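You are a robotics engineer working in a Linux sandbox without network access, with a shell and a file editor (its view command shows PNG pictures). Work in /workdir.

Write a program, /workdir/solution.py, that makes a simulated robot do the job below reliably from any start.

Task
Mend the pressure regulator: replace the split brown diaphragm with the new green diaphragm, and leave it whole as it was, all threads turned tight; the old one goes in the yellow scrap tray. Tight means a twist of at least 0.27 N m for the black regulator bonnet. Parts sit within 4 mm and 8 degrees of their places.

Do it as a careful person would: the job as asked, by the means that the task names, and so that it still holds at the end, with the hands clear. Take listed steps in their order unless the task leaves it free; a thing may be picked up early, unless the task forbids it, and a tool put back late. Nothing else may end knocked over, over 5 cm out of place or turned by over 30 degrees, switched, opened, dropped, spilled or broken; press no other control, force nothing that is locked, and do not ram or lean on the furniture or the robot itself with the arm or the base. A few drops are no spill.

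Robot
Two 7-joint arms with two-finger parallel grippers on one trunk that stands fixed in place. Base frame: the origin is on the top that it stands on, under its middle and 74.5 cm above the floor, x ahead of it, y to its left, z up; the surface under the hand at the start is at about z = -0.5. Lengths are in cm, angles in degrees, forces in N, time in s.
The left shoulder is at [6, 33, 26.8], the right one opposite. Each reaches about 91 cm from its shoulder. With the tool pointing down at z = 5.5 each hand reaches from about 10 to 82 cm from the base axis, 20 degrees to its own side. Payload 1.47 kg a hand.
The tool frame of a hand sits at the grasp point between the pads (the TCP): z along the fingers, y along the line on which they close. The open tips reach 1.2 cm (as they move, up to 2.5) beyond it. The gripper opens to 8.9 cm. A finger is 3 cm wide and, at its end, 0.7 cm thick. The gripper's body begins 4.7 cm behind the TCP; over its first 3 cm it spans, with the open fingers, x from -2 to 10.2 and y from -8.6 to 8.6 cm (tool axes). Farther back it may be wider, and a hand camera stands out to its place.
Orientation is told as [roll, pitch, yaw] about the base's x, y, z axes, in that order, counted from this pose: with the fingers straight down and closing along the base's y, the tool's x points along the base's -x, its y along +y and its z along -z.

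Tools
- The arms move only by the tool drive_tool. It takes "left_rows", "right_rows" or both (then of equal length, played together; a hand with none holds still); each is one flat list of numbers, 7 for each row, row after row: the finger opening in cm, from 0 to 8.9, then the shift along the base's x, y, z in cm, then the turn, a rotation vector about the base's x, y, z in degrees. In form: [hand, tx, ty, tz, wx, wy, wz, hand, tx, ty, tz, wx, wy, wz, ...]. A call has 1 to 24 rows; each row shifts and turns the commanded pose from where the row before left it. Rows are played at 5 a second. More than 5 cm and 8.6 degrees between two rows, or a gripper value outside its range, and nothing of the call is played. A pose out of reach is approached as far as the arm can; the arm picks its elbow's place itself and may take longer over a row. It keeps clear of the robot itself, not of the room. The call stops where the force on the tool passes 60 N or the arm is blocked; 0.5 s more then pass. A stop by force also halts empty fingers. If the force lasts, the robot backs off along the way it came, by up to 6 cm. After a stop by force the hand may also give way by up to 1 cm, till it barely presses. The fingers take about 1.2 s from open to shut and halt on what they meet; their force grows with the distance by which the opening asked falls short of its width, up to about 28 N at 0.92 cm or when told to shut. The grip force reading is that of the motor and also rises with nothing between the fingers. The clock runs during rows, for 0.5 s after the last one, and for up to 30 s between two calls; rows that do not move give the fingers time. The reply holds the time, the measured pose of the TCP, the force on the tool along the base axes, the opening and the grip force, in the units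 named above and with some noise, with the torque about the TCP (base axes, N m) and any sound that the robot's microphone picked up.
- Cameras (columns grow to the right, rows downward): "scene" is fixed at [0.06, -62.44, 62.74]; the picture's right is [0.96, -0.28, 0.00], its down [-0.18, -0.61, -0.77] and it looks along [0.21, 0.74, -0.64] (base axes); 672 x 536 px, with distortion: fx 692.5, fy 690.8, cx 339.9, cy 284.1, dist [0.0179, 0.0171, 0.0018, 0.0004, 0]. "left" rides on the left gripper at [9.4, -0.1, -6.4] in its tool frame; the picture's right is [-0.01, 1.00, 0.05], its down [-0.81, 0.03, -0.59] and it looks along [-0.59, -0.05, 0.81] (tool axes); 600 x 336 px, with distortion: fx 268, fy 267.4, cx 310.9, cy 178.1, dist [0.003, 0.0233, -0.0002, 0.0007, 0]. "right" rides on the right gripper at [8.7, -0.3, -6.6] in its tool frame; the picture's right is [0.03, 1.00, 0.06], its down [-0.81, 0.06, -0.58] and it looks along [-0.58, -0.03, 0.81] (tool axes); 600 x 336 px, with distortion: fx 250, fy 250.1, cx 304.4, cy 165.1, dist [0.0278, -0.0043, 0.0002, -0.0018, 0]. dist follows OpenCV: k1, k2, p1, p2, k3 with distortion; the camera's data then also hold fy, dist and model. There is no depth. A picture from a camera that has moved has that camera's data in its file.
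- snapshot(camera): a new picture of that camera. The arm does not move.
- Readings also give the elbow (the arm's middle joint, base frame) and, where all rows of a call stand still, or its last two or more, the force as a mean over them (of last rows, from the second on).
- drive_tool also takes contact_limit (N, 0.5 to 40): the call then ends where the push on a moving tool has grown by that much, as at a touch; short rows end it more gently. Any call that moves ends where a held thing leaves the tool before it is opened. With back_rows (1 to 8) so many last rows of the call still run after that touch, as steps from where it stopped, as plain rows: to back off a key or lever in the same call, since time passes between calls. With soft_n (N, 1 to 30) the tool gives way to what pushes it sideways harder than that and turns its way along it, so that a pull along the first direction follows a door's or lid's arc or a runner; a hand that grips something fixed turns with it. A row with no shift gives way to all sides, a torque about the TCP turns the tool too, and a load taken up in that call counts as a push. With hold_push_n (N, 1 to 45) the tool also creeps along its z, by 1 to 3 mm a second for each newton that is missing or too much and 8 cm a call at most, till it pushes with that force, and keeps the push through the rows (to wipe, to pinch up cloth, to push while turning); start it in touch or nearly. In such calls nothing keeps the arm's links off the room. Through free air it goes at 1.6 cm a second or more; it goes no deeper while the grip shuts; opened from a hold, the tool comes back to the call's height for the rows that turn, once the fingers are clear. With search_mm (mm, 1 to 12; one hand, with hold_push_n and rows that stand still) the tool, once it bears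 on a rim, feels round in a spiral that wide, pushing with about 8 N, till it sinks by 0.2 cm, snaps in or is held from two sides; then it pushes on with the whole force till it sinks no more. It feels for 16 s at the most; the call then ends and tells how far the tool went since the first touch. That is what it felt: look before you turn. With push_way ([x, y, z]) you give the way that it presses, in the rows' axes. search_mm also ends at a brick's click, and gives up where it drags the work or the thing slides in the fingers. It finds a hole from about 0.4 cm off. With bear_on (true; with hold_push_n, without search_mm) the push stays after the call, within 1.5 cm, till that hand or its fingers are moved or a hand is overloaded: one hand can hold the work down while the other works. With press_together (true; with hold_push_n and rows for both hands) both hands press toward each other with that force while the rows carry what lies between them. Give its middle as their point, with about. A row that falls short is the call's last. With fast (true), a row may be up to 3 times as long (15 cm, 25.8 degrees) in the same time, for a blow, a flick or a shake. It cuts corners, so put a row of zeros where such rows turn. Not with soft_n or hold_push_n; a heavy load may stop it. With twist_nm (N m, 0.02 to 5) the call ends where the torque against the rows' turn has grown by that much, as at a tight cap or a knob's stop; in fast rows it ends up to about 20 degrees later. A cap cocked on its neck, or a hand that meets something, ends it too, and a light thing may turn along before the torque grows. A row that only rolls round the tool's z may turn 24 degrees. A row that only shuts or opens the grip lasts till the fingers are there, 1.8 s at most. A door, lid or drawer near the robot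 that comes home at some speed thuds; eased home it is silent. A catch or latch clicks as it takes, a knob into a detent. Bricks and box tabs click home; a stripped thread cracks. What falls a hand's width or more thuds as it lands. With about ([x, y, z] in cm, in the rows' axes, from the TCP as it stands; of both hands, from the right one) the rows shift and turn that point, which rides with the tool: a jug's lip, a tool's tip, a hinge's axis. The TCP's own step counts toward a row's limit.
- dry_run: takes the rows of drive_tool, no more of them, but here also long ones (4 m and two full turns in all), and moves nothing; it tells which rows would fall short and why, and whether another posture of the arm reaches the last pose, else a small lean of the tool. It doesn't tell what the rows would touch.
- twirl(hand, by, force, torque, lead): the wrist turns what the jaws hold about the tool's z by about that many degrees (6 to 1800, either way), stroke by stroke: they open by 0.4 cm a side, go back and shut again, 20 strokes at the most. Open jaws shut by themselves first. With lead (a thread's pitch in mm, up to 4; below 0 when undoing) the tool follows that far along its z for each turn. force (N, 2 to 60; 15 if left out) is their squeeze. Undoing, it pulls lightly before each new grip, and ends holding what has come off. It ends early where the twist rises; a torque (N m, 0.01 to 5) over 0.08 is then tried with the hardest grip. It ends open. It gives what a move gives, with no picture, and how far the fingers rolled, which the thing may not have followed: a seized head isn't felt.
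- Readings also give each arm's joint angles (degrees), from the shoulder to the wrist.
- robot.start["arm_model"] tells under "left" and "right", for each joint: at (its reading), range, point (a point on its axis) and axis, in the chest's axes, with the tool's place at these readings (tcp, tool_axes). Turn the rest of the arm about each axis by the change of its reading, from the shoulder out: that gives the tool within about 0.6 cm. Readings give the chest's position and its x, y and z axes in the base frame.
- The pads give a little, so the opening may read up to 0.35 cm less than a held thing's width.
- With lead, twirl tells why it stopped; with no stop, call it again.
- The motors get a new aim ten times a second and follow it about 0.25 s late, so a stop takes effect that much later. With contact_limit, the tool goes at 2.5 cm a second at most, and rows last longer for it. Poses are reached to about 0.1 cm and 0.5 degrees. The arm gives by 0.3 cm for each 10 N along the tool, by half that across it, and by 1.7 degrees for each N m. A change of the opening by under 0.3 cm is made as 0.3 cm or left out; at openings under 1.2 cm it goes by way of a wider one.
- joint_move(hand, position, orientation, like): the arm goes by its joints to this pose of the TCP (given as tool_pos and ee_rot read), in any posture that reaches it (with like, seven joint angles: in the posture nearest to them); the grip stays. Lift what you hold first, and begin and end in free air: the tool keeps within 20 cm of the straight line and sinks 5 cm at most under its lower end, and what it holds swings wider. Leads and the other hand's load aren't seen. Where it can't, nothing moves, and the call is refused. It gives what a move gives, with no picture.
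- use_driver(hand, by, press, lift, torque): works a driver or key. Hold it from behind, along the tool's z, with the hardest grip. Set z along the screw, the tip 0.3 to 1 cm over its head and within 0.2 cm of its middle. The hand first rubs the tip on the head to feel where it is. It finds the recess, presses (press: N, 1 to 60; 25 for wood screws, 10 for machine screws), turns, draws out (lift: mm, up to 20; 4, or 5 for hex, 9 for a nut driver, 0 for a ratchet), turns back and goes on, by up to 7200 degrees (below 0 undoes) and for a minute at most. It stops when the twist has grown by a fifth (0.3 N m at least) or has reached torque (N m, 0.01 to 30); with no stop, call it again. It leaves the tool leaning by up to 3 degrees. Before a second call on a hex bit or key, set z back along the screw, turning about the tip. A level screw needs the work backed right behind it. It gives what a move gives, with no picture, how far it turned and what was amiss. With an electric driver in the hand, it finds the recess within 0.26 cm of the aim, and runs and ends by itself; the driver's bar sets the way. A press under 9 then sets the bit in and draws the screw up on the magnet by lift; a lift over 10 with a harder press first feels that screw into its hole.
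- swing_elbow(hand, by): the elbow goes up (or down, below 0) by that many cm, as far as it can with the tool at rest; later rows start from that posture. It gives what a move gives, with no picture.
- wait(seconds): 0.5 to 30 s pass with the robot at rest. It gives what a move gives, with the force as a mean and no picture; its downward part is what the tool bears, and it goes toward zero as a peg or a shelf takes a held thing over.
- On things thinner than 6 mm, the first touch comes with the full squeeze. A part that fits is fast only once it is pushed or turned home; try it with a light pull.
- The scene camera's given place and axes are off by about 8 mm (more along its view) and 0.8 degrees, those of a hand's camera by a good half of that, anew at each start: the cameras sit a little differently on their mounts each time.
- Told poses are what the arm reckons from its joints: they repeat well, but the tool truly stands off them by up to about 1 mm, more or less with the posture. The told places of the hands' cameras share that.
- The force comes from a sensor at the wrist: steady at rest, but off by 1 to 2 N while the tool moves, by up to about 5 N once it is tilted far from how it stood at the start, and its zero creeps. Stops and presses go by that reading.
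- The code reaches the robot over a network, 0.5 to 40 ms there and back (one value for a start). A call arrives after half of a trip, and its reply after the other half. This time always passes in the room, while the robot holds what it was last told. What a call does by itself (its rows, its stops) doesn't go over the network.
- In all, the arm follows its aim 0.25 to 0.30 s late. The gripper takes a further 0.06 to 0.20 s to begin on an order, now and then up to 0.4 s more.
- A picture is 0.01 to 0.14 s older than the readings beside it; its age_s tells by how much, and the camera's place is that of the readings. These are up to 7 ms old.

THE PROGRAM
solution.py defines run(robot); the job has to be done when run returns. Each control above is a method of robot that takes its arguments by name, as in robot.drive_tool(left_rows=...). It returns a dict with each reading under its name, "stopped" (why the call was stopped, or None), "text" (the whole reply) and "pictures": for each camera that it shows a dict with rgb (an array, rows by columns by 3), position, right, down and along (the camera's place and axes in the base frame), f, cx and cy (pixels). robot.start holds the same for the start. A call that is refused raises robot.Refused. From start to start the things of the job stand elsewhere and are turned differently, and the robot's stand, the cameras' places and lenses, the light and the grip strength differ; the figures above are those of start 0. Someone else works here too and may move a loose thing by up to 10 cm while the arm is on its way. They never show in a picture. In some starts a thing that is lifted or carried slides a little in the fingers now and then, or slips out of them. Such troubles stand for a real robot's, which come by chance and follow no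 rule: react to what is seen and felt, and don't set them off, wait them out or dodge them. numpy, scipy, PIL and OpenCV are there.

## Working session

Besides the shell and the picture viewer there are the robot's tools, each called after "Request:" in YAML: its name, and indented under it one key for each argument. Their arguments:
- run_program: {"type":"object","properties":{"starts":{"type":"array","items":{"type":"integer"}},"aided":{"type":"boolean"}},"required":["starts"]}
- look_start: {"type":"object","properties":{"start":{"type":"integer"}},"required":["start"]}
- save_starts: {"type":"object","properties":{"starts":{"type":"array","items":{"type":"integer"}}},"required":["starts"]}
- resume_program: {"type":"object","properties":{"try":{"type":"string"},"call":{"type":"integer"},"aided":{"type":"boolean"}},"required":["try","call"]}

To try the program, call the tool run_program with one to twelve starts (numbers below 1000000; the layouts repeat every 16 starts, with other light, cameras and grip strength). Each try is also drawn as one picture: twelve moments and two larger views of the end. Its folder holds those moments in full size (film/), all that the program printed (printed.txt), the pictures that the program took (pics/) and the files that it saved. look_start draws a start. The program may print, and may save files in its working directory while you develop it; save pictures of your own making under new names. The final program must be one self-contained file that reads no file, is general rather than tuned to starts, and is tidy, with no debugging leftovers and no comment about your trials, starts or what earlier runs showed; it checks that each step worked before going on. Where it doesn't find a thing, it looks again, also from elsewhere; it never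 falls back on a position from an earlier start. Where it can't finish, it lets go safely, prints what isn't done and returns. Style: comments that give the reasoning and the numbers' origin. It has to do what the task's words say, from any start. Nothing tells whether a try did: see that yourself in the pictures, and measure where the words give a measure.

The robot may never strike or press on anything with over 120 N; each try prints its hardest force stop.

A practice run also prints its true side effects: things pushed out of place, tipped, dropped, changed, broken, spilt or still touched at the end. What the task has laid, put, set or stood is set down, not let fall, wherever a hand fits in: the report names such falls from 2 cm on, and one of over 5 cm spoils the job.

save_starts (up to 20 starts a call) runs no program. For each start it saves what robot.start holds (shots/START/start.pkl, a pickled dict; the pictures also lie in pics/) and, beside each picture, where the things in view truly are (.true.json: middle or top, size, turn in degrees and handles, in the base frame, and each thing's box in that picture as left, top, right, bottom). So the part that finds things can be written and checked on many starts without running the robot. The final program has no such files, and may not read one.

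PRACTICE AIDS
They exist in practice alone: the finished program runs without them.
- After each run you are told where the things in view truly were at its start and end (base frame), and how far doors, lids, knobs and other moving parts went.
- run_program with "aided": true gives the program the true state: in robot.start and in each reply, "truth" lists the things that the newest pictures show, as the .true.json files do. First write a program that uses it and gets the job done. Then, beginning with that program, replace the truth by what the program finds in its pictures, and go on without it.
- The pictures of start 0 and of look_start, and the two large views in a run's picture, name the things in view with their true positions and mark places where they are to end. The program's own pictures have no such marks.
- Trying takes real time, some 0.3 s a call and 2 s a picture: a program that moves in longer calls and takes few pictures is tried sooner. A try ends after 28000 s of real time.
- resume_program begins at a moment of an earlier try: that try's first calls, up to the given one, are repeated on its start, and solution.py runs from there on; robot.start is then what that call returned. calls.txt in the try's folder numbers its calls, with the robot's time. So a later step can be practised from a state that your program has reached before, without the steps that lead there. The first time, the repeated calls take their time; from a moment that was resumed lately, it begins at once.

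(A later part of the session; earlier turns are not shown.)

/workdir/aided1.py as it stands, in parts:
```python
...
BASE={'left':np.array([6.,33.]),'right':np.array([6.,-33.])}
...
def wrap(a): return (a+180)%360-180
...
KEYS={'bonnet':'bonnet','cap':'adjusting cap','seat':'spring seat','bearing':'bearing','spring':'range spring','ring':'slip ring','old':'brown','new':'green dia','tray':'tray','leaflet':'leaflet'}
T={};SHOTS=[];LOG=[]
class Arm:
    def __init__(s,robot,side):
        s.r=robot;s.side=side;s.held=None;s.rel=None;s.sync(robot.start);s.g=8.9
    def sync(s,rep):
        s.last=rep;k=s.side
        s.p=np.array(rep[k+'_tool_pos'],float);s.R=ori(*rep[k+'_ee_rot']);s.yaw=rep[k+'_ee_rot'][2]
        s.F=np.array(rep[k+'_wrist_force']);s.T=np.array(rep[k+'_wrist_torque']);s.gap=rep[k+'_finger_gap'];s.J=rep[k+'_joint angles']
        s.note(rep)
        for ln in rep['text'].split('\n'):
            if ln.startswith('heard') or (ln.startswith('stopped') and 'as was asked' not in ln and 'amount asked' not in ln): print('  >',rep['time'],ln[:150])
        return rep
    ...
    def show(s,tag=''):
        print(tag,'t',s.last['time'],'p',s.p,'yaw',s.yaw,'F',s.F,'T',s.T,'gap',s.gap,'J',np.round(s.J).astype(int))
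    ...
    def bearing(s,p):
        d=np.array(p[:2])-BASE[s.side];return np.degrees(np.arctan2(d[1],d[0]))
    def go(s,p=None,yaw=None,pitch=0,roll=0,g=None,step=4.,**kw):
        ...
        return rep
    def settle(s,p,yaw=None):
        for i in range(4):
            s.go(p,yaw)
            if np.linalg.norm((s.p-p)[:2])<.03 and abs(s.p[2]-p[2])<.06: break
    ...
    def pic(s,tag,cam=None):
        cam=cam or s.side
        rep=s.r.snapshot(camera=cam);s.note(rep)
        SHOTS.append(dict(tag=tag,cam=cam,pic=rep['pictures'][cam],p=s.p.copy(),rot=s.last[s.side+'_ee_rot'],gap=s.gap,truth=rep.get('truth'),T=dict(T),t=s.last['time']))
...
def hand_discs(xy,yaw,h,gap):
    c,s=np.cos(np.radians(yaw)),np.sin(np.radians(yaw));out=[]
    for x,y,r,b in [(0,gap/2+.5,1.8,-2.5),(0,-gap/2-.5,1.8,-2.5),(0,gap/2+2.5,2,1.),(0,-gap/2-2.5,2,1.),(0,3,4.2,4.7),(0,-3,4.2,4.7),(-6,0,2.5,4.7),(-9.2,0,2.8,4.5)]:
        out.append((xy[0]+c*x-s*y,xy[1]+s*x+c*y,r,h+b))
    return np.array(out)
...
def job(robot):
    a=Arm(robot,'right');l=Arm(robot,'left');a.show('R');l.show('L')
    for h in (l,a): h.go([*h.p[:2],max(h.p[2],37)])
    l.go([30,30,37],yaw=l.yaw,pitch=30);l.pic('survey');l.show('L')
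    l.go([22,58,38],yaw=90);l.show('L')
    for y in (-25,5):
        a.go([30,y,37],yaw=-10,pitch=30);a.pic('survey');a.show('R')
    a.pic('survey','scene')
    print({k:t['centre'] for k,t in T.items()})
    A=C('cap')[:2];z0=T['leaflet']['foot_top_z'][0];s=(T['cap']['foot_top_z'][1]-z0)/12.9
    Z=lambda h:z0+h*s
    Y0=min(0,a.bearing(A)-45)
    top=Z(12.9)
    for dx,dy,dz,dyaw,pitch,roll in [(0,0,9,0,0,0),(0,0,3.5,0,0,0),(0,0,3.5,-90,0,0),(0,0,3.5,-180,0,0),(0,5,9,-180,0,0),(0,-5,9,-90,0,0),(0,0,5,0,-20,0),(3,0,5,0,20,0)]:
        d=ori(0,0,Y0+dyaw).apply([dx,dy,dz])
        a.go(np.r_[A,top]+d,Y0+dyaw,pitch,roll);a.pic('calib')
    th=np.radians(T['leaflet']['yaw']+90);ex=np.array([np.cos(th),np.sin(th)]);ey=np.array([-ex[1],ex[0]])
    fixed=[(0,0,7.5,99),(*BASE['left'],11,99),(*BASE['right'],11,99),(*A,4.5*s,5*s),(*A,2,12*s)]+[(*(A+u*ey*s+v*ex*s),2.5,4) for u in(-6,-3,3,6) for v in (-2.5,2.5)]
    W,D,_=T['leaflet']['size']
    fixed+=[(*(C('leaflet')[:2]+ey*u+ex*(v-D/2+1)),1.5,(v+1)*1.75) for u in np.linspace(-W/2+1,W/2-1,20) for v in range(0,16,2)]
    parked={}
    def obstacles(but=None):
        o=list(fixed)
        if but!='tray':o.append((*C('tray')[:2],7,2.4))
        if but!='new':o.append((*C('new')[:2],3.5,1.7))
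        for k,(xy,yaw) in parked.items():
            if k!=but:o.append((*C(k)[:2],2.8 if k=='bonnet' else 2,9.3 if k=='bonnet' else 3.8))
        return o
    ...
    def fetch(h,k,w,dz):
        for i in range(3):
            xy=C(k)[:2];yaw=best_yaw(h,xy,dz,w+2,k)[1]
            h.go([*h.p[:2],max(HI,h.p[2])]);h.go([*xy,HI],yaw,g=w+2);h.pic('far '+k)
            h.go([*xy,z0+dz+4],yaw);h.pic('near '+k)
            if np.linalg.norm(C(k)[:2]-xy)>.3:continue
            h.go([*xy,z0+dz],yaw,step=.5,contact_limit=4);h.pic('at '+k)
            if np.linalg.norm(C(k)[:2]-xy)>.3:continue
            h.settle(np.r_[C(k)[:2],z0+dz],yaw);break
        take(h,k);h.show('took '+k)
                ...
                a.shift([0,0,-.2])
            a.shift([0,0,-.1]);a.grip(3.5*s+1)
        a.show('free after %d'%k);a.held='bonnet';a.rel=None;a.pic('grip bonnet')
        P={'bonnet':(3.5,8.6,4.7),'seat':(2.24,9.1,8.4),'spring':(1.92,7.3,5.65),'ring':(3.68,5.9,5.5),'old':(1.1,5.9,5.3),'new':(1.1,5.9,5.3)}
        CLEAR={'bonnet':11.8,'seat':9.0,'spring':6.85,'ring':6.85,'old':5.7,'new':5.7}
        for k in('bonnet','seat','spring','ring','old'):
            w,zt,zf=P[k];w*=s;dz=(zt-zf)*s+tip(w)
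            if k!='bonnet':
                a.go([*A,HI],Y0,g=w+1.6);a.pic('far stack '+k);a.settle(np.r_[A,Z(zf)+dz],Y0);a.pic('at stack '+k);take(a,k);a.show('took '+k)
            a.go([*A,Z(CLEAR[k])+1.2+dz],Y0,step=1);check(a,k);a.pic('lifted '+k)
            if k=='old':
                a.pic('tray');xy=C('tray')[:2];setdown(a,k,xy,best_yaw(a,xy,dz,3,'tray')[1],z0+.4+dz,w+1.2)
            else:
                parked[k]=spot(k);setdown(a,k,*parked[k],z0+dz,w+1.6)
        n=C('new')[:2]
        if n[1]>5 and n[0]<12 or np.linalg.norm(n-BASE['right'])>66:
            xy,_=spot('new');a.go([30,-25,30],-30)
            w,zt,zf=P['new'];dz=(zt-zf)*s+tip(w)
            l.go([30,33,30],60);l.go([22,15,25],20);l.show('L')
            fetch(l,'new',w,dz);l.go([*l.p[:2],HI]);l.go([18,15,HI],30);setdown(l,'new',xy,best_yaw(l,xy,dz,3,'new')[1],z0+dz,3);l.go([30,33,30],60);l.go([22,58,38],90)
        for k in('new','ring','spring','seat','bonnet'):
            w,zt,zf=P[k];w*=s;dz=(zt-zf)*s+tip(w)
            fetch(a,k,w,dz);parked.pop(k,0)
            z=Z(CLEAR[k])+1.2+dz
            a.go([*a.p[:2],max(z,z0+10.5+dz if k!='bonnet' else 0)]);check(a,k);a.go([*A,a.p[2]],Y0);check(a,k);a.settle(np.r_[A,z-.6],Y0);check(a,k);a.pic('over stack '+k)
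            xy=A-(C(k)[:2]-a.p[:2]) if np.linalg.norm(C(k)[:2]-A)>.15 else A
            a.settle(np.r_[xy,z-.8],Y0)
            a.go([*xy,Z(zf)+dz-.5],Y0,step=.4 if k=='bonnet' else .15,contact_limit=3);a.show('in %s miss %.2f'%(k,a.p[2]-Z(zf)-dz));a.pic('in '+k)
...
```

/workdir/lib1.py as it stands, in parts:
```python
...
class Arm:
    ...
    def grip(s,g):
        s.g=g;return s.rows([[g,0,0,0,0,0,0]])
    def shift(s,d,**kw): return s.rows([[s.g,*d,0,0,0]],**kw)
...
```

View /workdir/pics/m1.png

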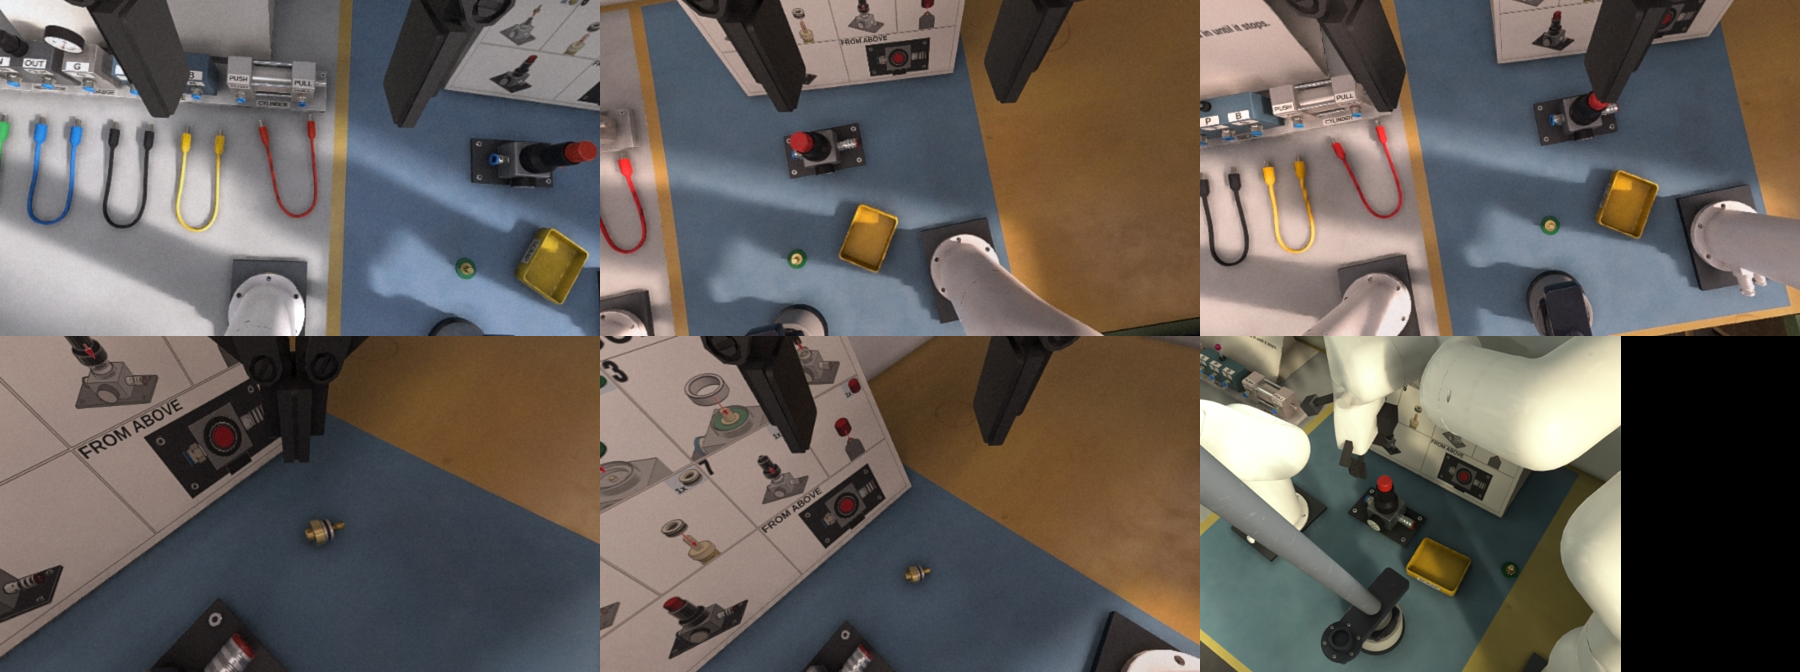

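```bash
cd /workdir; python3 - <<'E'
s=open('aided1.py').read()
s=s.replace("T={};SHOTS=[];LOG=[]","""T={};SHOTS=[];LOG=[]
def print(*a):
    with open('log.txt','a') as f: f.write(' '.join(map(str,a))+'\\n')""")
s=s.replace("    def settle(s,p,yaw=None):","""    def like(s,p,yaw):
        sg=1 if s.side=='right' else -1
        r=np.linalg.norm(np.array(p[:2])-BASE[s.side])-7.6;h=p[2]+24.7-26.8;d=min(np.hypot(r,h),64.5)
        el=np.degrees(np.arccos((29.77**2+35.12**2-d*d)/(2*29.77*35.12)))
        j2=np.degrees(np.arctan2(r,h)-np.arccos(np.clip((29.77**2+d*d-35.12**2)/(2*29.77*d),-1,1)))-10.2
        return [float(v) for v in [sg*s.bearing(p),j2,0,202.9-el,0,el-22.9-j2,sg*wrap(180+s.bearing(p)-yaw)]]
    def tidy(s,force=False):
        e=np.array(s.last[s.side+'_elbow'][:2])-BASE[s.side];b=np.radians(s.bearing(s.p));off=-e[0]*np.sin(b)+e[1]*np.cos(b)
        if abs(off)>4 or abs(s.J[2])>30 or force:
            s.show('tidy %.1f'%off)
            try: s.sync(s.r.joint_move(hand=s.side,position=[float(v) for v in s.p],orientation=s.last[s.side+'_ee_rot'],like=s.like(s.p,s.yaw)))
            except s.r.Refused as e: print('REFUSED',e)
            s.show('tidied')
    def settle(s,p,yaw=None):""")
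s=s.replace("""    l.go([30,30,37],yaw=l.yaw,pitch=30);l.pic('survey');l.show('L')
    l.go([22,58,38],yaw=90);l.show('L')""","""    l.go([32,30,37],yaw=20 if l.J[6]<0 else -30,pitch=30);l.pic('survey');l.show('L')
    l.go([26,58,38],yaw=l.yaw+55);l.go([-4,63,38],yaw=l.yaw+60);l.tidy(True)""")
s=s.replace("a.go([30,y,37],yaw=-10,pitch=30)","a.go([30,y,37],yaw=-20 if y<0 else 20,pitch=30)")
s=s.replace("    top=Z(12.9)\n","    top=Z(12.9);a.go([*A,top+14],Y0);a.tidy(True)\n")
s=s.replace("for u in np.linspace(-W/2+1,W/2-1,20) for v in range(0,16,2)]","for u in np.linspace(-W/2+.5,W/2-.5,20) for v in range(0,20,2)]")
s=s.replace("(-9.2,0,2.8,4.5)]","(-9.4,0,3.2,4.5),(0,0,6.5,12)]")
s=s.replace("h.go([*xy,HI],yaw,g=w+2);h.pic('far '+k)","h.go([*xy,HI],yaw,g=w+2);h.tidy();h.pic('far '+k)")
s=s.replace("a.go([*A,HI],Y0,g=w+1.6);a.pic","a.go([*A,HI],Y0,g=w+1.6);a.tidy();a.pic")
s=s.replace("l.go([30,33,30],60);l.go([22,15,25],20);l.show('L')","l.go([26,58,38],120);l.go([34,30,32],60);l.go([22,12,25],20);l.tidy(True)")
s=s.replace("l.go([30,33,30],60);l.go([22,58,38],90)","l.go([34,30,32],60);l.go([26,58,38],120);l.go([-4,63,38],180);l.tidy(True)")
open('aided1.py','w').write(s);open('solution.py','w').write(s)
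E
```

```text
(no output)
```

Request:
run_program:
  starts: [1,4,5,6,7,8,9,10,11,12,13,14]
  aided: true

```text
start 1: the program ran to its end; ended at 363 s after 334 calls; force stops 0; side effects: none; picture: runs/013_start1/film.png
truly, at the start (base frame, cm): new green diaphragm middle [26.2, -14.2, -0.1], turned 40.0 degrees; black regulator bonnet middle [20.8, 14.4, 7.9], turned -86.0 degrees; red adjusting cap middle [20.8, 14.4, 11.6], turned -86.0 degrees; yellow scrap tray top [17.3, -2.1, -0.5], turned -81.0 degrees; regulator leaflet middle [44.1, 16.4, 12.8], turned -86.0 degrees; yellow hose plug middle [17.9, 68.9, -0.2], turned -86.0 degrees; red hose plug middle [18.3, 62.4, -0.2], turned -86.0 degrees; yellow hose plug middle [17.5, 74.9, -0.2], turned -86.0 degrees; hose chart middle [42.7, 86.0, 11.5], turned -86.0 degrees; red hose plug middle [18.7, 56.4, -0.2], turned -86.0 degrees; yellow air hose middle [8.0, 71.2, -0.5]; red air hose middle [8.8, 58.8, -0.5]; yellow scrap tray middle [17.3, -2.1, 0.2], turned -81.0 degrees
truly, at the end (base frame, cm): new green diaphragm middle [20.8, 14.4, 5.4], turned 103.0 degrees; black regulator bonnet middle [20.8, 14.4, 7.9], turned 129.0 degrees; red adjusting cap middle [20.8, 14.4, 11.6], turned 129.0 degrees; split brown diaphragm middle [17.3, -2.0, 0.3], turned -151.0 degrees; yellow scrap tray top [17.3, -2.1, -0.5], turned -81.0 degrees; regulator leaflet middle [44.1, 16.4, 12.8], turned -86.0 degrees; yellow scrap tray middle [17.3, -2.1, 0.2], turned -81.0 degrees; red air hose middle [8.8, 58.8, -0.5]; yellow air hose middle [8.0, 71.2, -0.5]; red hose plug middle [18.3, 62.4, -0.2], turned -86.0 degrees; yellow hose plug middle [17.9, 68.9, -0.2], turned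 -86.0 degrees; red hose plug middle [18.7, 56.4, -0.2], turned -86.0 degrees

start 4: the program ran to its end; ended at 363 s after 333 calls; force stops 0; side effects: none; picture: runs/013_start4/film.png
truly, at the start (base frame, cm): new green diaphragm middle [22.0, -26.3, 0.6], turned 161.0 degrees; black regulator bonnet middle [37.5, -22.9, 8.3], turned -89.0 degrees; red adjusting cap middle [37.5, -22.9, 11.9], turned -89.0 degrees; yellow scrap tray top [44.3, -41.8, 0.3], turned -75.0 degrees; yellow scrap tray middle [44.3, -41.8, 0.9], turned -75.0 degrees; regulator leaflet middle [63.2, -31.4, 12.5], turned -88.0 degrees
truly, at the end (base frame, cm): new green diaphragm middle [37.5, -22.9, 6.0], turned 172.0 degrees; black regulator bonnet middle [37.5, -22.9, 8.3], turned -119.0 degrees; red adjusting cap middle [37.5, -22.9, 11.9], turned -119.0 degrees; split brown diaphragm middle [44.3, -41.8, 1.0], turned -135.0 degrees; yellow scrap tray top [44.3, -41.8, 0.3], turned -75.0 degrees; yellow scrap tray middle [44.3, -41.8, 0.9], turned -75.0 degrees; regulator leaflet middle [63.2, -31.4, 12.5], turned -88.0 degrees

start 5: the program ran to its end; ended at 330 s after 326 calls; force stops 0; side effects: none; picture: runs/013_start5/film.png
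truly, at the start (base frame, cm): new green diaphragm middle [23.0, -13.9, 0.8], turned 166.0 degrees; black regulator bonnet middle [26.0, 17.9, 8.9], turned -86.0 degrees; red adjusting cap middle [26.0, 17.9, 12.7], turned -86.0 degrees; yellow scrap tray top [23.8, -3.7, 0.4], turned -68.0 degrees; regulator leaflet middle [49.6, 23.9, 12.9], turned -88.0 degrees; yellow scrap tray middle [23.8, -3.7, 1.0], turned -68.0 degrees
truly, at the end (base frame, cm): new green diaphragm middle [26.0, 17.9, 6.4], turned -108.0 degrees; black regulator bonnet middle [26.0, 17.9, 8.9], turned 80.0 degrees; red adjusting cap middle [26.0, 17.9, 12.7], turned 80.0 degrees; split brown diaphragm middle [23.8, -3.7, 1.2], turned -88.0 degrees; yellow scrap tray top [23.8, -3.7, 0.4], turned -68.0 degrees; regulator leaflet middle [49.6, 23.9, 12.9], turned -88.0 degrees; yellow scrap tray middle [23.8, -3.7, 1.0], turned -68.0 degrees; red air hose middle [16.1, 66.1, 0.4]; yellow air hose middle [12.8, 75.1, 0.4]

start 6: the program ran to its end; ended at 251 s after 246 calls; force stops 0; side effects: none; picture: runs/013_start6/film.png
truly, at the start (base frame, cm): new green diaphragm middle [52.7, -46.4, 0.0], turned -131.0 degrees; black regulator bonnet middle [37.0, -14.5, 7.7], turned -92.0 degrees; red adjusting cap middle [37.0, -14.5, 11.4], turned -92.0 degrees; yellow scrap tray top [37.0, -33.1, -0.4], turned -5.0 degrees; regulator leaflet middle [61.5, -9.5, 13.3], turned -92.0 degrees; yellow scrap tray middle [37.0, -33.1, 0.4], turned -5.0 degrees; red hose plug middle [41.8, 22.6, -0.1], turned -115.0 degrees
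truly, at the end (base frame, cm): new green diaphragm middle [37.0, -14.5, 5.4], turned -70.0 degrees; white slip ring middle [37.0, -14.5, 5.4], turned -91.0 degrees; yellow range spring middle [37.0, -14.4, 6.6], turned -91.0 degrees; brass spring seat middle [29.9, -2.5, 1.0], turned -120.0 degrees; thrust bearing middle [29.9, -2.5, 1.0], turned -120.0 degrees; black regulator bonnet middle [26.0, -14.4, 3.0], turned 147.0 degrees; red adjusting cap middle [26.0, -14.4, 6.7], turned 147.0 degrees; split brown diaphragm middle [37.0, -33.0, 0.4], turned -138.0 degrees; yellow scrap tray top [37.0, -33.1, -0.4], turned -5.0 degrees; regulator leaflet middle [61.5, -9.5, 13.3], turned -92.0 degrees; red hose plug middle [41.8, 22.6, -0.1], turned -115.0 degrees; yellow scrap tray middle [37.0, -33.1, 0.4], turned -5.0 degrees; red air hose middle [33.3, 30.7, -0.4]

start 7: the program ran to its end; ended at 346 s after 306 calls; force stops 0; side effects: none; picture: runs/013_start7/film.png
truly, at the start (base frame, cm): new green diaphragm middle [9.0, -5.5, 0.7], turned -33.0 degrees; black regulator bonnet middle [27.8, 15.9, 8.6], turned -89.0 degrees; red adjusting cap middle [27.8, 15.9, 12.3], turned -89.0 degrees; yellow scrap tray top [30.0, -1.0, 0.3], turned 94.0 degrees; regulator leaflet middle [51.5, 14.1, 13.8], turned -90.0 degrees; yellow scrap tray middle [30.0, -1.0, 1.0], turned 94.0 degrees; red hose plug middle [27.5, 57.9, 0.6], turned -89.0 degrees
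truly, at the end (base frame, cm): black regulator bonnet middle [27.8, 15.9, 8.6], turned -27.0 degrees; red adjusting cap middle [27.8, 15.9, 12.3], turned -27.0 degrees; split brown diaphragm middle [30.0, -1.0, 1.1], turned -111.0 degrees; yellow scrap tray top [30.0, -0.9, 0.3], turned 94.0 degrees; regulator leaflet middle [51.5, 14.1, 13.8], turned -90.0 degrees; yellow scrap tray middle [30.0, -0.9, 1.0], turned 94.0 degrees; red air hose middle [17.8, 60.7, 0.3]; yellow air hose middle [17.6, 73.2, 0.3]

start 8: the program ran to its end; ended at 192 s after 175 calls; force stops 0; side effects: none; picture: runs/013_start8/film.png
truly, at the start (base frame, cm): new green diaphragm middle [1.0, 14.0, 0.7], turned 177.0 degrees; black regulator bonnet middle [26.5, 6.5, 9.0], turned -95.0 degrees; red adjusting cap middle [26.5, 6.5, 12.9], turned -95.0 degrees; yellow scrap tray top [26.3, -10.6, 0.3], turned 24.0 degrees; regulator leaflet middle [51.1, 2.4, 13.0], turned -97.0 degrees; yellow scrap tray middle [26.3, -10.6, 0.9], turned 24.0 degrees
truly, at the end (base frame, cm): new green diaphragm middle [1.0, 14.0, 0.7], turned 177.0 degrees; white slip ring middle [26.0, 20.5, 0.4], turned -176.0 degrees; yellow range spring middle [36.1, -1.5, 1.7], turned -94.0 degrees; brass spring seat middle [38.0, 14.5, 1.8], turned -99.0 degrees; thrust bearing middle [38.0, 14.5, 1.8], turned -99.0 degrees; black regulator bonnet middle [16.1, 10.5, 3.9], turned 12.0 degrees; red adjusting cap middle [16.1, 10.5, 7.8], turned 12.0 degrees; split brown diaphragm middle [26.4, -10.6, 1.1], turned -78.0 degrees; yellow scrap tray top [26.3, -10.6, 0.3], turned 24.0 degrees; red hose plug middle [33.9, 46.6, 0.6], turned -88.0 degrees; yellow scrap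 tray middle [26.3, -10.6, 0.9], turned 24.0 degrees; regulator leaflet middle [51.1, 2.4, 13.0], turned -97.0 degrees; red air hose middle [22.8, 45.9, 0.3]; red hose plug middle [28.2, 54.2, 0.6], turned -54.0 degrees; yellow hose plug middle [32.1, 60.7, 0.6], turned -95.0 degrees

start 9: the program ran to its end; ended at 368 s after 320 calls; force stops 1, the hardest at 67 N; side effects: none; picture: runs/013_start9/film.png
truly, at the start (base frame, cm): black regulator bonnet middle [26.6, 15.5, 8.0], turned -88.0 degrees; red adjusting cap middle [26.6, 15.5, 11.6], turned -88.0 degrees; regulator leaflet middle [49.7, 18.8, 13.8], turned -86.0 degrees; red hose plug middle [25.6, 57.5, 0.3], turned -88.0 degrees; yellow scrap tray middle [27.6, -4.8, 0.7], turned -78.0 degrees; red hose plug middle [25.4, 63.5, 0.3], turned -88.0 degrees
truly, at the end (base frame, cm): new green diaphragm middle [26.6, 15.5, 5.7], turned -30.0 degrees; white slip ring middle [20.1, 16.5, 0.1], turned 122.0 degrees; black regulator bonnet middle [26.6, 15.5, 8.0], turned -25.0 degrees; red adjusting cap middle [26.6, 15.5, 11.6], turned -25.0 degrees; split brown diaphragm middle [27.6, -4.8, 0.7], turned -96.0 degrees; yellow scrap tray top [27.6, -4.8, 0.0], turned -78.0 degrees; regulator leaflet middle [49.7, 18.8, 13.8], turned -86.0 degrees; yellow scrap tray middle [27.6, -4.8, 0.7], turned -78.0 degrees; red air hose middle [15.8, 60.1, 0.0]; yellow air hose middle [15.3, 72.6, 0.0]

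start 10: the program ran to its end; ended at 232 s after 222 calls; force stops 0; side effects: none; picture: runs/013_start10/film.png
truly, at the start (base frame, cm): new green diaphragm middle [22.0, -10.4, 0.7], turned -105.0 degrees; black regulator bonnet middle [30.7, 14.1, 8.3], turned -97.0 degrees; red adjusting cap middle [30.7, 14.1, 11.9], turned -97.0 degrees; yellow scrap tray top [34.2, -7.4, 0.4], turned -84.0 degrees; regulator leaflet middle [53.7, 11.0, 13.2], turned -99.0 degrees; yellow scrap tray middle [34.2, -7.4, 1.0], turned -84.0 degrees; red hose plug middle [35.7, 49.6, 0.7], turned -97.0 degrees
truly, at the end (base frame, cm): new green diaphragm middle [30.7, 14.1, 6.0], turned -100.0 degrees; white slip ring middle [30.8, 14.1, 6.0], turned -98.0 degrees; yellow range spring middle [24.7, 23.2, 1.6], turned -120.0 degrees; brass spring seat middle [22.0, 2.1, 1.7], turned -62.0 degrees; thrust bearing middle [22.0, 2.1, 1.7], turned -62.0 degrees; black regulator bonnet middle [20.1, 14.0, 3.7], turned 22.0 degrees; red adjusting cap middle [20.1, 14.0, 7.2], turned 22.0 degrees; split brown diaphragm middle [34.2, -7.4, 1.1], turned -115.0 degrees; yellow scrap tray top [34.2, -7.4, 0.4], turned -84.0 degrees; regulator leaflet middle [53.7, 11.0, 13.2], turned -99.0 degrees; yellow scrap tray middle [34.2, -7.4, 1.0], turned -84.0 degrees; red hose plug middle [35.7, 49.6, 0.7], turned -97.0 degrees

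start 11: the program ran to its end; ended at 398 s after 344 calls; force stops 0; side effects: none; picture: runs/013_start11/film.png
truly, at the start (base frame, cm): new green diaphragm middle [39.1, -25.8, 0.4], turned 118.0 degrees; black regulator bonnet middle [29.6, -29.7, 8.3], turned -94.0 degrees; red adjusting cap middle [29.6, -29.7, 12.1], turned -94.0 degrees; yellow scrap tray top [26.4, -47.8, -0.1], turned -172.0 degrees; yellow scrap tray middle [26.4, -47.8, 0.6], turned -172.0 degrees; red hose plug middle [28.4, 8.4, 0.3], turned -97.0 degrees; regulator leaflet middle [53.7, -25.4, 12.9], turned -92.0 degrees
truly, at the end (base frame, cm): new green diaphragm middle [29.7, -29.7, 5.9], turned 100.0 degrees; black regulator bonnet middle [29.6, -29.7, 8.3], turned 67.0 degrees; red adjusting cap middle [29.6, -29.7, 12.1], turned 67.0 degrees; split brown diaphragm middle [26.5, -47.9, 0.7], turned -153.0 degrees; yellow scrap tray top [26.4, -47.8, -0.1], turned -172.0 degrees; regulator leaflet middle [53.7, -25.4, 12.9], turned -92.0 degrees; yellow scrap tray middle [26.4, -47.8, 0.6], turned -172.0 degrees; red hose plug middle [28.4, 8.4, 0.3], turned -97.0 degrees

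start 12: the program ran to its end; ended at 353 s after 321 calls; force stops 0; side effects: none; picture: runs/013_start12/film.png
truly, at the start (base frame, cm): new green diaphragm middle [43.8, -24.9, 0.2], turned 60.0 degrees; black regulator bonnet middle [35.8, -23.6, 8.2], turned -89.0 degrees; red adjusting cap middle [35.8, -23.6, 12.0], turned -89.0 degrees; yellow scrap tray top [37.8, -42.5, -0.3], turned -76.0 degrees; yellow scrap tray middle [37.8, -42.5, 0.4], turned -76.0 degrees; regulator leaflet middle [59.7, -25.4, 12.7], turned -88.0 degrees; red hose plug middle [32.8, 18.7, 0.1], turned -93.0 degrees
truly, at the end (base frame, cm): new green diaphragm middle [35.8, -23.6, 5.8], turned 81.0 degrees; black regulator bonnet middle [35.8, -23.6, 8.2], turned 97.0 degrees; red adjusting cap middle [35.8, -23.6, 12.0], turned 97.0 degrees; split brown diaphragm middle [37.8, -42.5, 0.6], turned -138.0 degrees; yellow scrap tray top [37.9, -42.5, -0.3], turned -76.0 degrees; regulator leaflet middle [59.7, -25.4, 12.7], turned -88.0 degrees; yellow scrap tray middle [37.9, -42.5, 0.4], turned -76.0 degrees

start 13: the program ran to its end; ended at 65 s after 65 calls; force stops 0; side effects: none; picture: runs/013_start13/film.png
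truly, at the start (base frame, cm): black regulator bonnet middle [22.2, 15.5, 9.1], turned -85.0 degrees; red adjusting cap middle [22.2, 15.5, 13.1], turned -85.0 degrees; yellow scrap tray top [28.2, 3.1, 0.2], turned 179.0 degrees; regulator leaflet middle [39.3, 30.0, 12.7], turned -88.0 degrees; yellow scrap tray middle [28.2, 3.1, 0.8], turned 179.0 degrees
truly, at the end (base frame, cm): new green diaphragm middle [5.9, -16.7, 0.7], turned -144.0 degrees; black regulator bonnet middle [22.2, 15.5, 9.1], turned -85.0 degrees; red adjusting cap middle [22.2, 15.5, 13.1], turned -85.0 degrees; yellow scrap tray top [28.2, 3.1, 0.2], turned 179.0 degrees; yellow scrap tray middle [28.2, 3.1, 0.8], turned 179.0 degrees; regulator leaflet middle [39.3, 30.0, 12.7], turned -88.0 degrees; yellow air hose middle [7.8, 71.9, 0.2]; red air hose middle [12.5, 62.6, 0.2]; yellow hose plug middle [17.7, 69.8, 0.5], turned -85.0 degrees; yellow hose plug middle [17.1, 75.8, 0.5], turned -85.0 degrees

start 14: the program ran to its end; ended at 341 s after 323 calls; force stops 0; side effects: none; picture: runs/013_start14/film.png
truly, at the start (base frame, cm): new green diaphragm middle [43.2, -12.3, 0.6], turned 53.0 degrees; black regulator bonnet middle [22.2, 9.9, 8.5], turned -93.0 degrees; red adjusting cap middle [22.2, 9.9, 12.2], turned -93.0 degrees; yellow scrap tray top [21.9, -7.6, 0.2], turned 78.0 degrees; regulator leaflet middle [48.0, 15.3, 13.9], turned -92.0 degrees; yellow scrap tray middle [21.9, -7.6, 0.9], turned 78.0 degrees
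truly, at the end (base frame, cm): new green diaphragm middle [22.2, 9.9, 6.1], turned 99.0 degrees; black regulator bonnet middle [22.2, 9.9, 8.5], turned -5.0 degrees; red adjusting cap middle [22.2, 9.9, 12.2], turned -5.0 degrees; split brown diaphragm middle [21.9, -7.5, 1.0], turned -96.0 degrees; yellow scrap tray top [22.0, -7.5, 0.2], turned 78.0 degrees; yellow scrap tray middle [22.0, -7.5, 0.9], turned 78.0 degrees; regulator leaflet middle [48.0, 15.3, 13.9], turned -92.0 degrees; red air hose middle [13.5, 57.9, 0.2]; yellow air hose middle [16.3, 67.9, 0.2]
```

```bash
cd /workdir; for s in 1 4 5 6 7 8 9 10 11 12 13 14; do echo "== $s"; grep -h "SLIDE\|MOVED\|SHORT\|  > \|LOST\|REFUSED\|^tq" runs/013_start$s/log.txt | cut -c1-130 | head -12; grep -h "^in " runs/013_start$s/log.txt | awk '{printf "%s %s; ",$2,$4}'; echo; done
```

```text
== 1
SHORT of [15.8 14.4 21.6] t 32.9 p [16.22 14.12 21.62] yaw -96.5 F [0.  0.  0.1] T [0. 0. 0.] gap 8.88 J [ 70   3   8 115  -1  62 
SHORT of [20.8 14.4 17.6] t 33.6 p [16.23 14.12 21.64] yaw -96.6 F [0.1 0.1 0.2] T [-0.02  0.01  0.01] gap 8.88 J [ 70   3   8 115
  SLIDE 104.1 bonnet [ 0.05  0.   -3.81] 0 gap 3.59 p [30.04  4.5   6.81]
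SHORT of [22.   28.4  10.28] t 147.9 p [21.39 21.97 10.24] yaw 24.4 F [-0.1 -0.3  0.2] T [ 0.03 -0.02  0.  ] gap 3.85 J [  62   28
SHORT of [22.         28.4         3.11813894] t 148.7 p [21.41 21.94 10.26] yaw 24.3 F [-0.4 -0.2  0.4] T [ 0.04 -0.06  0.01] gap
SHORT of [22.         28.4         1.31813894] t 162.2 p [21.42 22.22  9.97] yaw 25.0 F [ 0.  -0.3  0.2] T [0.04 0.   0.01] gap 3.
  MOVED 163.3 ring [21.4, 22.2, 7.7] -> [25.3, 23.1, 0.0] 10 tool [21.43 22.22  9.97]
SHORT of [22.  28.4 17.1] t 164.1 p [21.43 22.22  9.97] yaw 25.3 F [-0.4 -0.3  0.4] T [ 0.04 -0.05  0.01] gap 5.44 J [  36   37   
  MOVED 231.1 ring [20.9, 14.4, 5.7] -> [20.9, 14.4, 5.5] 1 tool [20.83 14.39  7.7 ]
  SLIDE 287.1 bonnet [-0.03 -0.03 -3.11] 0 gap 3.55 p [29.94  4.32 19.11]
tq 0.24 0.24 0.26 0.25 0.26 0.52
new -0.02; ring 0.04; spring -0.00; seat -0.04; bonnet 1.14; 
== 4
  MOVED 94.4 bonnet [37.5, -22.9, 8.9] -> [37.5, -22.9, 9.2] 0 tool [ 37.48 -22.91  11.82]
  MOVED 94.4 cap [37.5, -22.9, 12.5] -> [37.5, -22.9, 12.8] 0 tool [ 37.48 -22.91  11.82]
  MOVED 300.2 bonnet [37.5, -23.0, 9.1] -> [37.5, -22.9, 8.8] 0 tool [ 37.63 -22.91  11.79]
  MOVED 300.2 cap [37.5, -23.1, 12.7] -> [37.5, -22.9, 12.4] 0 tool [ 37.63 -22.91  11.79]
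tq 0.21 0.22 0.26 0.29 0.32 0.35 0.37 0.37 0.37 0.54
new 0.05; ring 0.09; spring -0.12; seat -0.14; bonnet 0.92; 
== 5
SHORT of [26.  17.9 18.8] t 30.6 p [21.52 17.93 22.43] yaw -81.9 F [ 0.   0.  -0.1] T [ 0.   -0.01 -0.01] gap 8.9 J [ 85  14 -13 1
SHORT of [29.  17.9 18.8] t 31.4 p [21.5  17.94 22.43] yaw -81.9 F [0.  0.  0.1] T [0.01 0.   0.  ] gap 8.9 J [ 86  14 -13 100   2
SHORT of [26.  17.9 17.8] t 32.1 p [21.5  17.94 22.42] yaw -81.9 F [0.1 0.  0.1] T [0.01 0.01 0.  ] gap 5.09 J [ 86  14 -13 100   
  MOVED 222.9 spring [26.1, 17.9, 8.8] -> [26.0, 17.9, 7.7] 0 tool [26.01 17.92 11.32]
tq 0.21 0.22 0.24 0.22 0.23 0.29 0.23 0.19 0.36 0.55
new -0.04; ring 0.06; spring 1.01; seat 0.02; bonnet 0.52; 
== 6
  SLIDE 249.0 seat [ 0.1  -0.07 -6.43] 2 gap 2.24 p [29.88 -2.4  12.93]
  SLIDE 249.6 seat [ -1.77   0.75 -11.89] 0 gap 0.0 p [30.94 -4.14 12.89]
  > 249.6 heard: thud
  > 249.6 stopped in row 1 (right hand): the held thing left the tool; the commanded pose is now the measured one
LOST seat t 249.6 p [30.94 -4.14 12.89] yaw -34.9 F [ 0.   0.  -0.2] T [0.01 0.01 0.  ] gap 0.0 J [  28   -9   21  144    5   45 -
new -0.00; ring -0.01; spring -0.08; 
== 7
  SLIDE 100.3 seat [-0.02  0.05 -1.54] 0 gap 2.28 p [27.72 15.85 13.64]
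SHORT of [22.   27.9  11.02] t 139.3 p [23.35 25.05 10.99] yaw 34.0 F [-0.7 -0.1 -0.2] T [ 0.02 -0.11  0.  ] gap 3.81 J [  68   33
SHORT of [22.         27.9         3.91772587] t 140.1 p [23.33 25.09 10.79] yaw 34.5 F [-0.4  0.1  0. ] T [ 0.   -0.05  0.01] gap
SHORT of [22.         27.9         2.11772587] t 151.1 p [23.18 25.37 10.  ] yaw 35.5 F [-0.2  0.2 -0.2] T [-0.03 -0.02  0.01] gap
  MOVED 152.3 ring [23.2, 25.3, 7.6] -> [23.3, 25.4, 0.4] 0 tool [23.18 25.37  9.99]
SHORT of [22.  27.9 17.8] t 153.1 p [23.18 25.37  9.99] yaw 35.5 F [-0.2  0.2 -0.1] T [-0.03 -0.02  0.01] gap 5.4 J [  53   37   2
SHORT of [23.3 25.4 17.8] t 192.7 p [25.03 21.92 17.81] yaw -49.0 F [-0.2 -0.2 -0.1] T [ 0.02 -0.03  0.01] gap 5.88 J [ 81  24 -12
tq 0.24 0.27 0.31 0.31 0.35 0.36 0.36 0.35 0.61
new -0.05; ring 0.02; spring 0.01; seat -0.02; bonnet 0.42; 
== 8
SHORT of [ 1.         14.          3.03601513] t 180.8 p [ 0.97 14.    7.03] yaw -44.9 F [ 0.  -0.3  0. ] T [0.05 0.   0.  ] gap 3
SHORT of [ 1.         14.          3.03601513] t 181.6 p [ 0.97 14.    7.03] yaw -44.9 F [ 0.1 -0.1 -0.1] T [0.02 0.01 0.  ] gap 3
SHORT of [ 1.         14.          3.03601513] t 182.3 p [ 0.97 14.    7.03] yaw -44.9 F [ 0.2 -0.2  0. ] T [0.04 0.03 0.  ] gap 3
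SHORT of [ 1.         14.          3.03601513] t 183.1 p [ 0.97 14.    7.03] yaw -44.9 F [ 0.2 -0.2  0.2] T [0.05 0.03 0.  ] gap 3
SHORT of [ 1.         14.          3.03601513] t 183.9 p [ 0.97 14.    7.03] yaw -44.9 F [ 0.  -0.3 -0.1] T [0.06 0.   0.  ] gap 3
  SLIDE 186.5 new [ 4.000e-02  1.000e-02 -1.764e+01] 0 gap 0.0 p [ 0.94 14.04 18.34]
  SLIDE 188.9 new [-15.29   7.63 -17.77] 0 gap 0.0 p [18.06 15.04 18.47]
  SLIDE 190.7 new [-30.18  12.9  -17.66] 0 gap 0.0 p [32.05 24.5  18.44]
LOST new t 190.7 p [32.05 24.5  18.44] yaw 41.8 F [-0.1 -0.1 -0.2] T [ 0.02 -0.02  0.  ] gap 0.0 J [  28  -39  -10  157   -7   61 

== 9
  SLIDE 114.8 seat [-0.01  0.11 -1.59] 1 gap 2.23 p [16.03  1.51  2.89]
SHORT of [16.   21.5  10.55] t 145.2 p [18.72 19.93 10.51] yaw 3.6 F [-0.2  0.3  0. ] T [-0.06 -0.04  0.01] gap 3.69 J [  81   22 
SHORT of [16.         21.5         3.61568467] t 146.0 p [18.72 19.92 10.39] yaw 3.6 F [-0.1  0.3  0.2] T [-0.06 -0.03  0.  ] gap 
SHORT of [16.         21.5         1.81568467] t 156.5 p [18.73 19.92 10.41] yaw 3.6 F [-0.2  0.4  0. ] T [-0.07 -0.03  0.  ] gap 
  MOVED 157.7 ring [18.7, 19.9, 8.1] -> [19.6, 17.7, 0.1] 180 tool [18.73 19.92 10.41]
SHORT of [16.  21.5 17.1] t 158.6 p [18.73 19.92 10.4 ] yaw 3.6 F [-0.2  0.2  0.2] T [-0.04 -0.03  0.  ] gap 5.27 J [  81   22   -
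  > 202.7 stopped in row 1 (right hand): the force on the tool passed its limit at 67 N (the readings are from after the stop); th
SHORT of [19.6        17.7         2.41568467] t 204.1 p [19.33 17.92  2.8 ] yaw -149.7 F [-6.9  0.1  5.9] T [-0.18 -0.27 -0.2 ] g
  MOVED 211.3 ring [19.6, 17.7, 0.1] -> [20.2, 16.7, 0.1] 179 tool [19.72 17.54  2.4 ]
  SLIDE 212.7 ring [  0.57   0.56 -12.28] 180 gap 2.76 p [20.34 17.31 12.38]
SHORT of [19.72       17.54       12.91568467] t 212.7 p [20.34 17.31 12.38] yaw -150.2 F [-0.4  0.5  0.4] T [-0.09 -0.07  0.  ] g
  SLIDE 216.9 ring [ -6.5    0.95 -12.34] 180 gap 2.76 p [26.6  15.57 12.44]
new -0.00; ring -0.48; spring -0.03; seat -0.06; bonnet 0.48; 
== 10
  SLIDE 230.7 spring [ -6.65   3.95 -13.01] 177 gap 0.0 p [29.65 17.17 14.71]
  > 230.7 heard: thud
  > 230.7 stopped in row 8 (right hand): the held thing left the tool; the commanded pose is now the measured one
LOST spring t 230.7 p [29.65 17.17 14.71] yaw -20.1 F [0.6 0.1 0.3] T [-0.01  0.07 -0.02] gap 0.0 J [ 65  20  -1 104   0  55 -95]
new 0.03; ring 0.10; 
== 11
  SLIDE 118.8 bonnet [-0.12  0.06 -2.49] 1 gap 3.63 p [ 30.06 -15.73   5.99]
  SLIDE 148.2 spring [-0.09 -0.02 -2.63] 0 gap 2.01 p [ 34.94 -39.73  12.13]
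  SLIDE 322.0 bonnet [ 0.03  0.02 -2.6 ] 0 gap 3.63 p [ 29.56 -29.61  19.  ]
tq 0.28 0.31 0.3 0.36 0.35 0.33 0.36 0.71
new -0.03; ring 0.15; spring -0.07; seat -0.01; bonnet 0.65; 
== 12
  MOVED 243.0 spring [35.8, -23.5, 8.1] -> [35.8, -23.5, 7.1] 0 tool [ 35.85 -23.56  10.64]
tq 0.23 0.25 0.26 0.29 0.31 0.33 0.33 0.34 0.48
new 0.02; ring 0.00; spring 1.05; seat 0.10; bonnet 0.58; 
== 13
SHORT of [17.2 15.5 23.1] t 28.3 p [17.89 14.83 23.06] yaw -102.8 F [-0.3 -0.1  0.2] T [ 0.01 -0.05  0.  ] gap 8.89 J [ 80   4  -4
SHORT of [22.2 15.5 19.1] t 29.0 p [17.9  14.81 23.07] yaw -102.9 F [-0.2 -0.2  0.1] T [ 0.04 -0.04  0.  ] gap 8.89 J [ 80   4  -4
SHORT of [25.2 15.5 19.1] t 30.0 p [18.62 14.86 22.78] yaw -93.9 F [-0.1 -0.3  0.4] T [ 0.05 -0.02  0.  ] gap 8.89 J [ 79   4  -4 
SHORT of [22.2 15.5 18.1] t 31.2 p [18.61 14.86 22.78] yaw -93.9 F [ 0.  -0.1  0.2] T [0.02 0.   0.  ] gap 5.28 J [ 79   4  -4 113
SHORT of [22.2        15.5        11.73012598] t 32.0 p [18.61 14.86 22.78] yaw -93.9 F [-0.1 -0.3  0.3] T [ 0.05 -0.02  0.  ] gap
SHORT of [22.2        15.5        11.73012598] t 32.7 p [18.61 14.86 22.78] yaw -93.9 F [-0.1 -0.3  0.3] T [ 0.04 -0.02  0.  ] gap
SHORT of [22.2        15.5        11.73012598] t 33.4 p [18.61 14.86 22.78] yaw -93.9 F [-0.2 -0.3  0.3] T [ 0.04 -0.03  0.  ] gap
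SHORT of [22.2        15.5        11.73012598] t 34.1 p [18.61 14.86 22.78] yaw -93.9 F [-0.2 -0.2  0.3] T [ 0.02 -0.04 -0.01] gap
SHORT of [22.2        15.5        20.80066862] t 63.4 p [18.58 14.89 23.39] yaw -96.3 F [ 0.2 -0.2 -0.1] T [0.04 0.03 0.  ] gap 0.
LOST bonnet t 63.4 p [18.58 14.89 23.39] yaw -96.3 F [ 0.2 -0.2 -0.1] T [0.04 0.03 0.  ] gap 0.0 J [ 14   8  64 112  -8  63  -3]
SHORT of [18.58 14.89 25.  ] t 64.7 p [18.58 14.89 23.39] yaw -96.3 F [-0.1 -0.3 -0.2] T [ 0.04 -0.02  0.  ] gap 7.19 J [ 14   8  

== 14
tq 0.2 0.21 0.25 0.28 0.28 0.29 0.29 0.8
new -0.09; ring -0.01; spring -0.10; seat -0.07; bonnet 0.62; 
```

```bash
cd /workdir; sed -n '1,/^def save/p' aided1.py > lib1.py; grep -h "took new" runs/013_start9/log.txt | cut -c1-80; cat lib1.py - > solution.py <<'E'
import re,time
def run(robot):
    a=Arm(robot,'right');l=Arm(robot,'left')
    def jm(h,p,yaw):
        h.sync(robot.joint_move(hand=h.side,position=[float(v) for v in p],orientation=[0,0,float(wrap(yaw))],like=h.like(p,yaw)))
    def dry(h,pts,g):
        rows=[];p=h.p;y=h.yaw;j=h.J[6];sg=1 if h.side=='right' else -1
        for q,yaw in pts:
            q=np.array(q,float);dy=wrap(yaw-y);j=j+sg*(wrap(h.bearing(q)-h.bearing(p))-dy);dy+=sg*(j-wrap(j));j=wrap(j)
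            rows+=[g,*(q-p),0,0,dy];p=q;y=yaw
        return robot.dry_run(**{h.side+'_rows':[float(v) for v in rows]})['text']
    for h in (l,a): h.go([*h.p[:2],38])
    a.go([30,-5,25],-20,g=5)
    for d in (20,65,110):
        jm(l,[6+40*np.cos(np.radians(d)),33+40*np.sin(np.radians(d)),52],d+90);l.show('L %d'%d)
        for ang in (-60,-30):
            u=np.array([np.cos(np.radians(ang)),np.sin(np.radians(ang))])
            out=[]
            for z in (3,19):
                for yaw in (ang,ang-90,ang-180):
                    t=dry(a,[([30,0,25],yaw)]+[([*(BASE['left']+r*u),z],yaw) for r in range(30,9,-1)],5)
                    m=re.search(r'row (\d+)',t);out.append(32-int(m.group(1)) if m else 0)
            print('  ang',ang,out)
    for ang in (-30,0,25):
        u=np.array([np.cos(np.radians(ang)),np.sin(np.radians(ang))]);out=[]
        for z in (3,19):
            for yaw in (ang,ang-90,ang-180):
                t=dry(a,[([30,0,25],yaw)]+[([*(r*u),z],yaw) for r in range(24,3,-1)],3)
                m=re.search(r'row (\d+)',t);out.append(26-int(m.group(1)) if m else 0)
        print('trunk ang',ang,out,t[t.find('('):][:60])
    def probe(h,xy,via):
        for psi in range(30,331,30):
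            yaw=h.bearing(xy)-(psi if h.side=='right' else -psi)
            t=dry(h,[([*via,20],yaw),([*xy,14],yaw),([*xy,8],yaw),([*xy,5],yaw),([*xy,2.8],yaw)],3)
            print(h.side,xy,psi,re.sub(r'the arm would |short by.*?;|the last pose|about the base axes|it does with the tool turned by','',t[max(0,t.find('(')):])[:120])
    jm(a,[22,-12,22],-40);probe(a,[5.9,-16.7],[16,-14])
    jm(a,[30,-40,38],-90);jm(l,[24,12,24],30);probe(l,[1,14],[14,14]);probe(l,[5.9,-16.7],[22,-16])
    jm(l,[25,55,40],120)
    jm(a,[38,-25,20],-60);a.grip(0)
    for pitch in (0,10,20,30,45,60,70,-15,-30):
        a.go([36,-28,7],-60,pitch);a.go([36,-28,3.2],-60,pitch);a.go([36,-28,-1],-60,pitch,step=.2,contact_limit=2.5);a.show('touch %d'%pitch)
        a.shift([0,0,-.15]);a.show('   press');a.go([36,-28,7],-60,pitch)
E
```

```text
took new t 183.5 p [ 19.02 -10.09   2.69] yaw 15.1 F [-0.1  0.4  0.3] T [-0.07 -
```

Request:
run_program:
  starts: [0]

```text
start 0: the program ran to its end; ended at 77 s after 144 calls; force stops 0; side effects: none; picture: runs/014_start0/film.png
truly, at the start (base frame, cm): black regulator bonnet middle [29.2, 6.2, 7.9], turned -89.0 degrees; red adjusting cap middle [29.2, 6.2, 11.5], turned -89.0 degrees; yellow scrap tray top [27.6, -7.2, -0.1], turned -18.0 degrees; regulator leaflet middle [52.1, 1.2, 12.8], turned -86.0 degrees; yellow scrap tray middle [27.6, -7.2, 0.7], turned -18.0 degrees; red hose plug middle [31.1, 47.6, 0.2], turned -55.0 degrees; red air hose middle [20.6, 44.8, -0.1]
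truly, at the end (base frame, cm): black regulator bonnet middle [29.2, 6.2, 7.9], turned -89.0 degrees; red adjusting cap middle [29.2, 6.2, 11.5], turned -89.0 degrees; yellow scrap tray top [27.6, -7.2, -0.1], turned -18.0 degrees; yellow scrap tray middle [27.6, -7.2, 0.7], turned -18.0 degrees; regulator leaflet middle [52.1, 1.2, 12.8], turned -86.0 degrees; red hose plug middle [24.8, 54.5, 0.2], turned -49.0 degrees; yellow hose plug middle [28.6, 60.7, 0.2], turned -89.0 degrees; red hose plug middle [31.1, 47.6, 0.2], turned -55.0 degrees; yellow air hose middle [18.8, 63.5, -0.1]; yellow hose plug middle [28.5, 66.7, 0.2], turned -89.0 degrees; red air hose middle [20.6, 44.8, -0.1]
```

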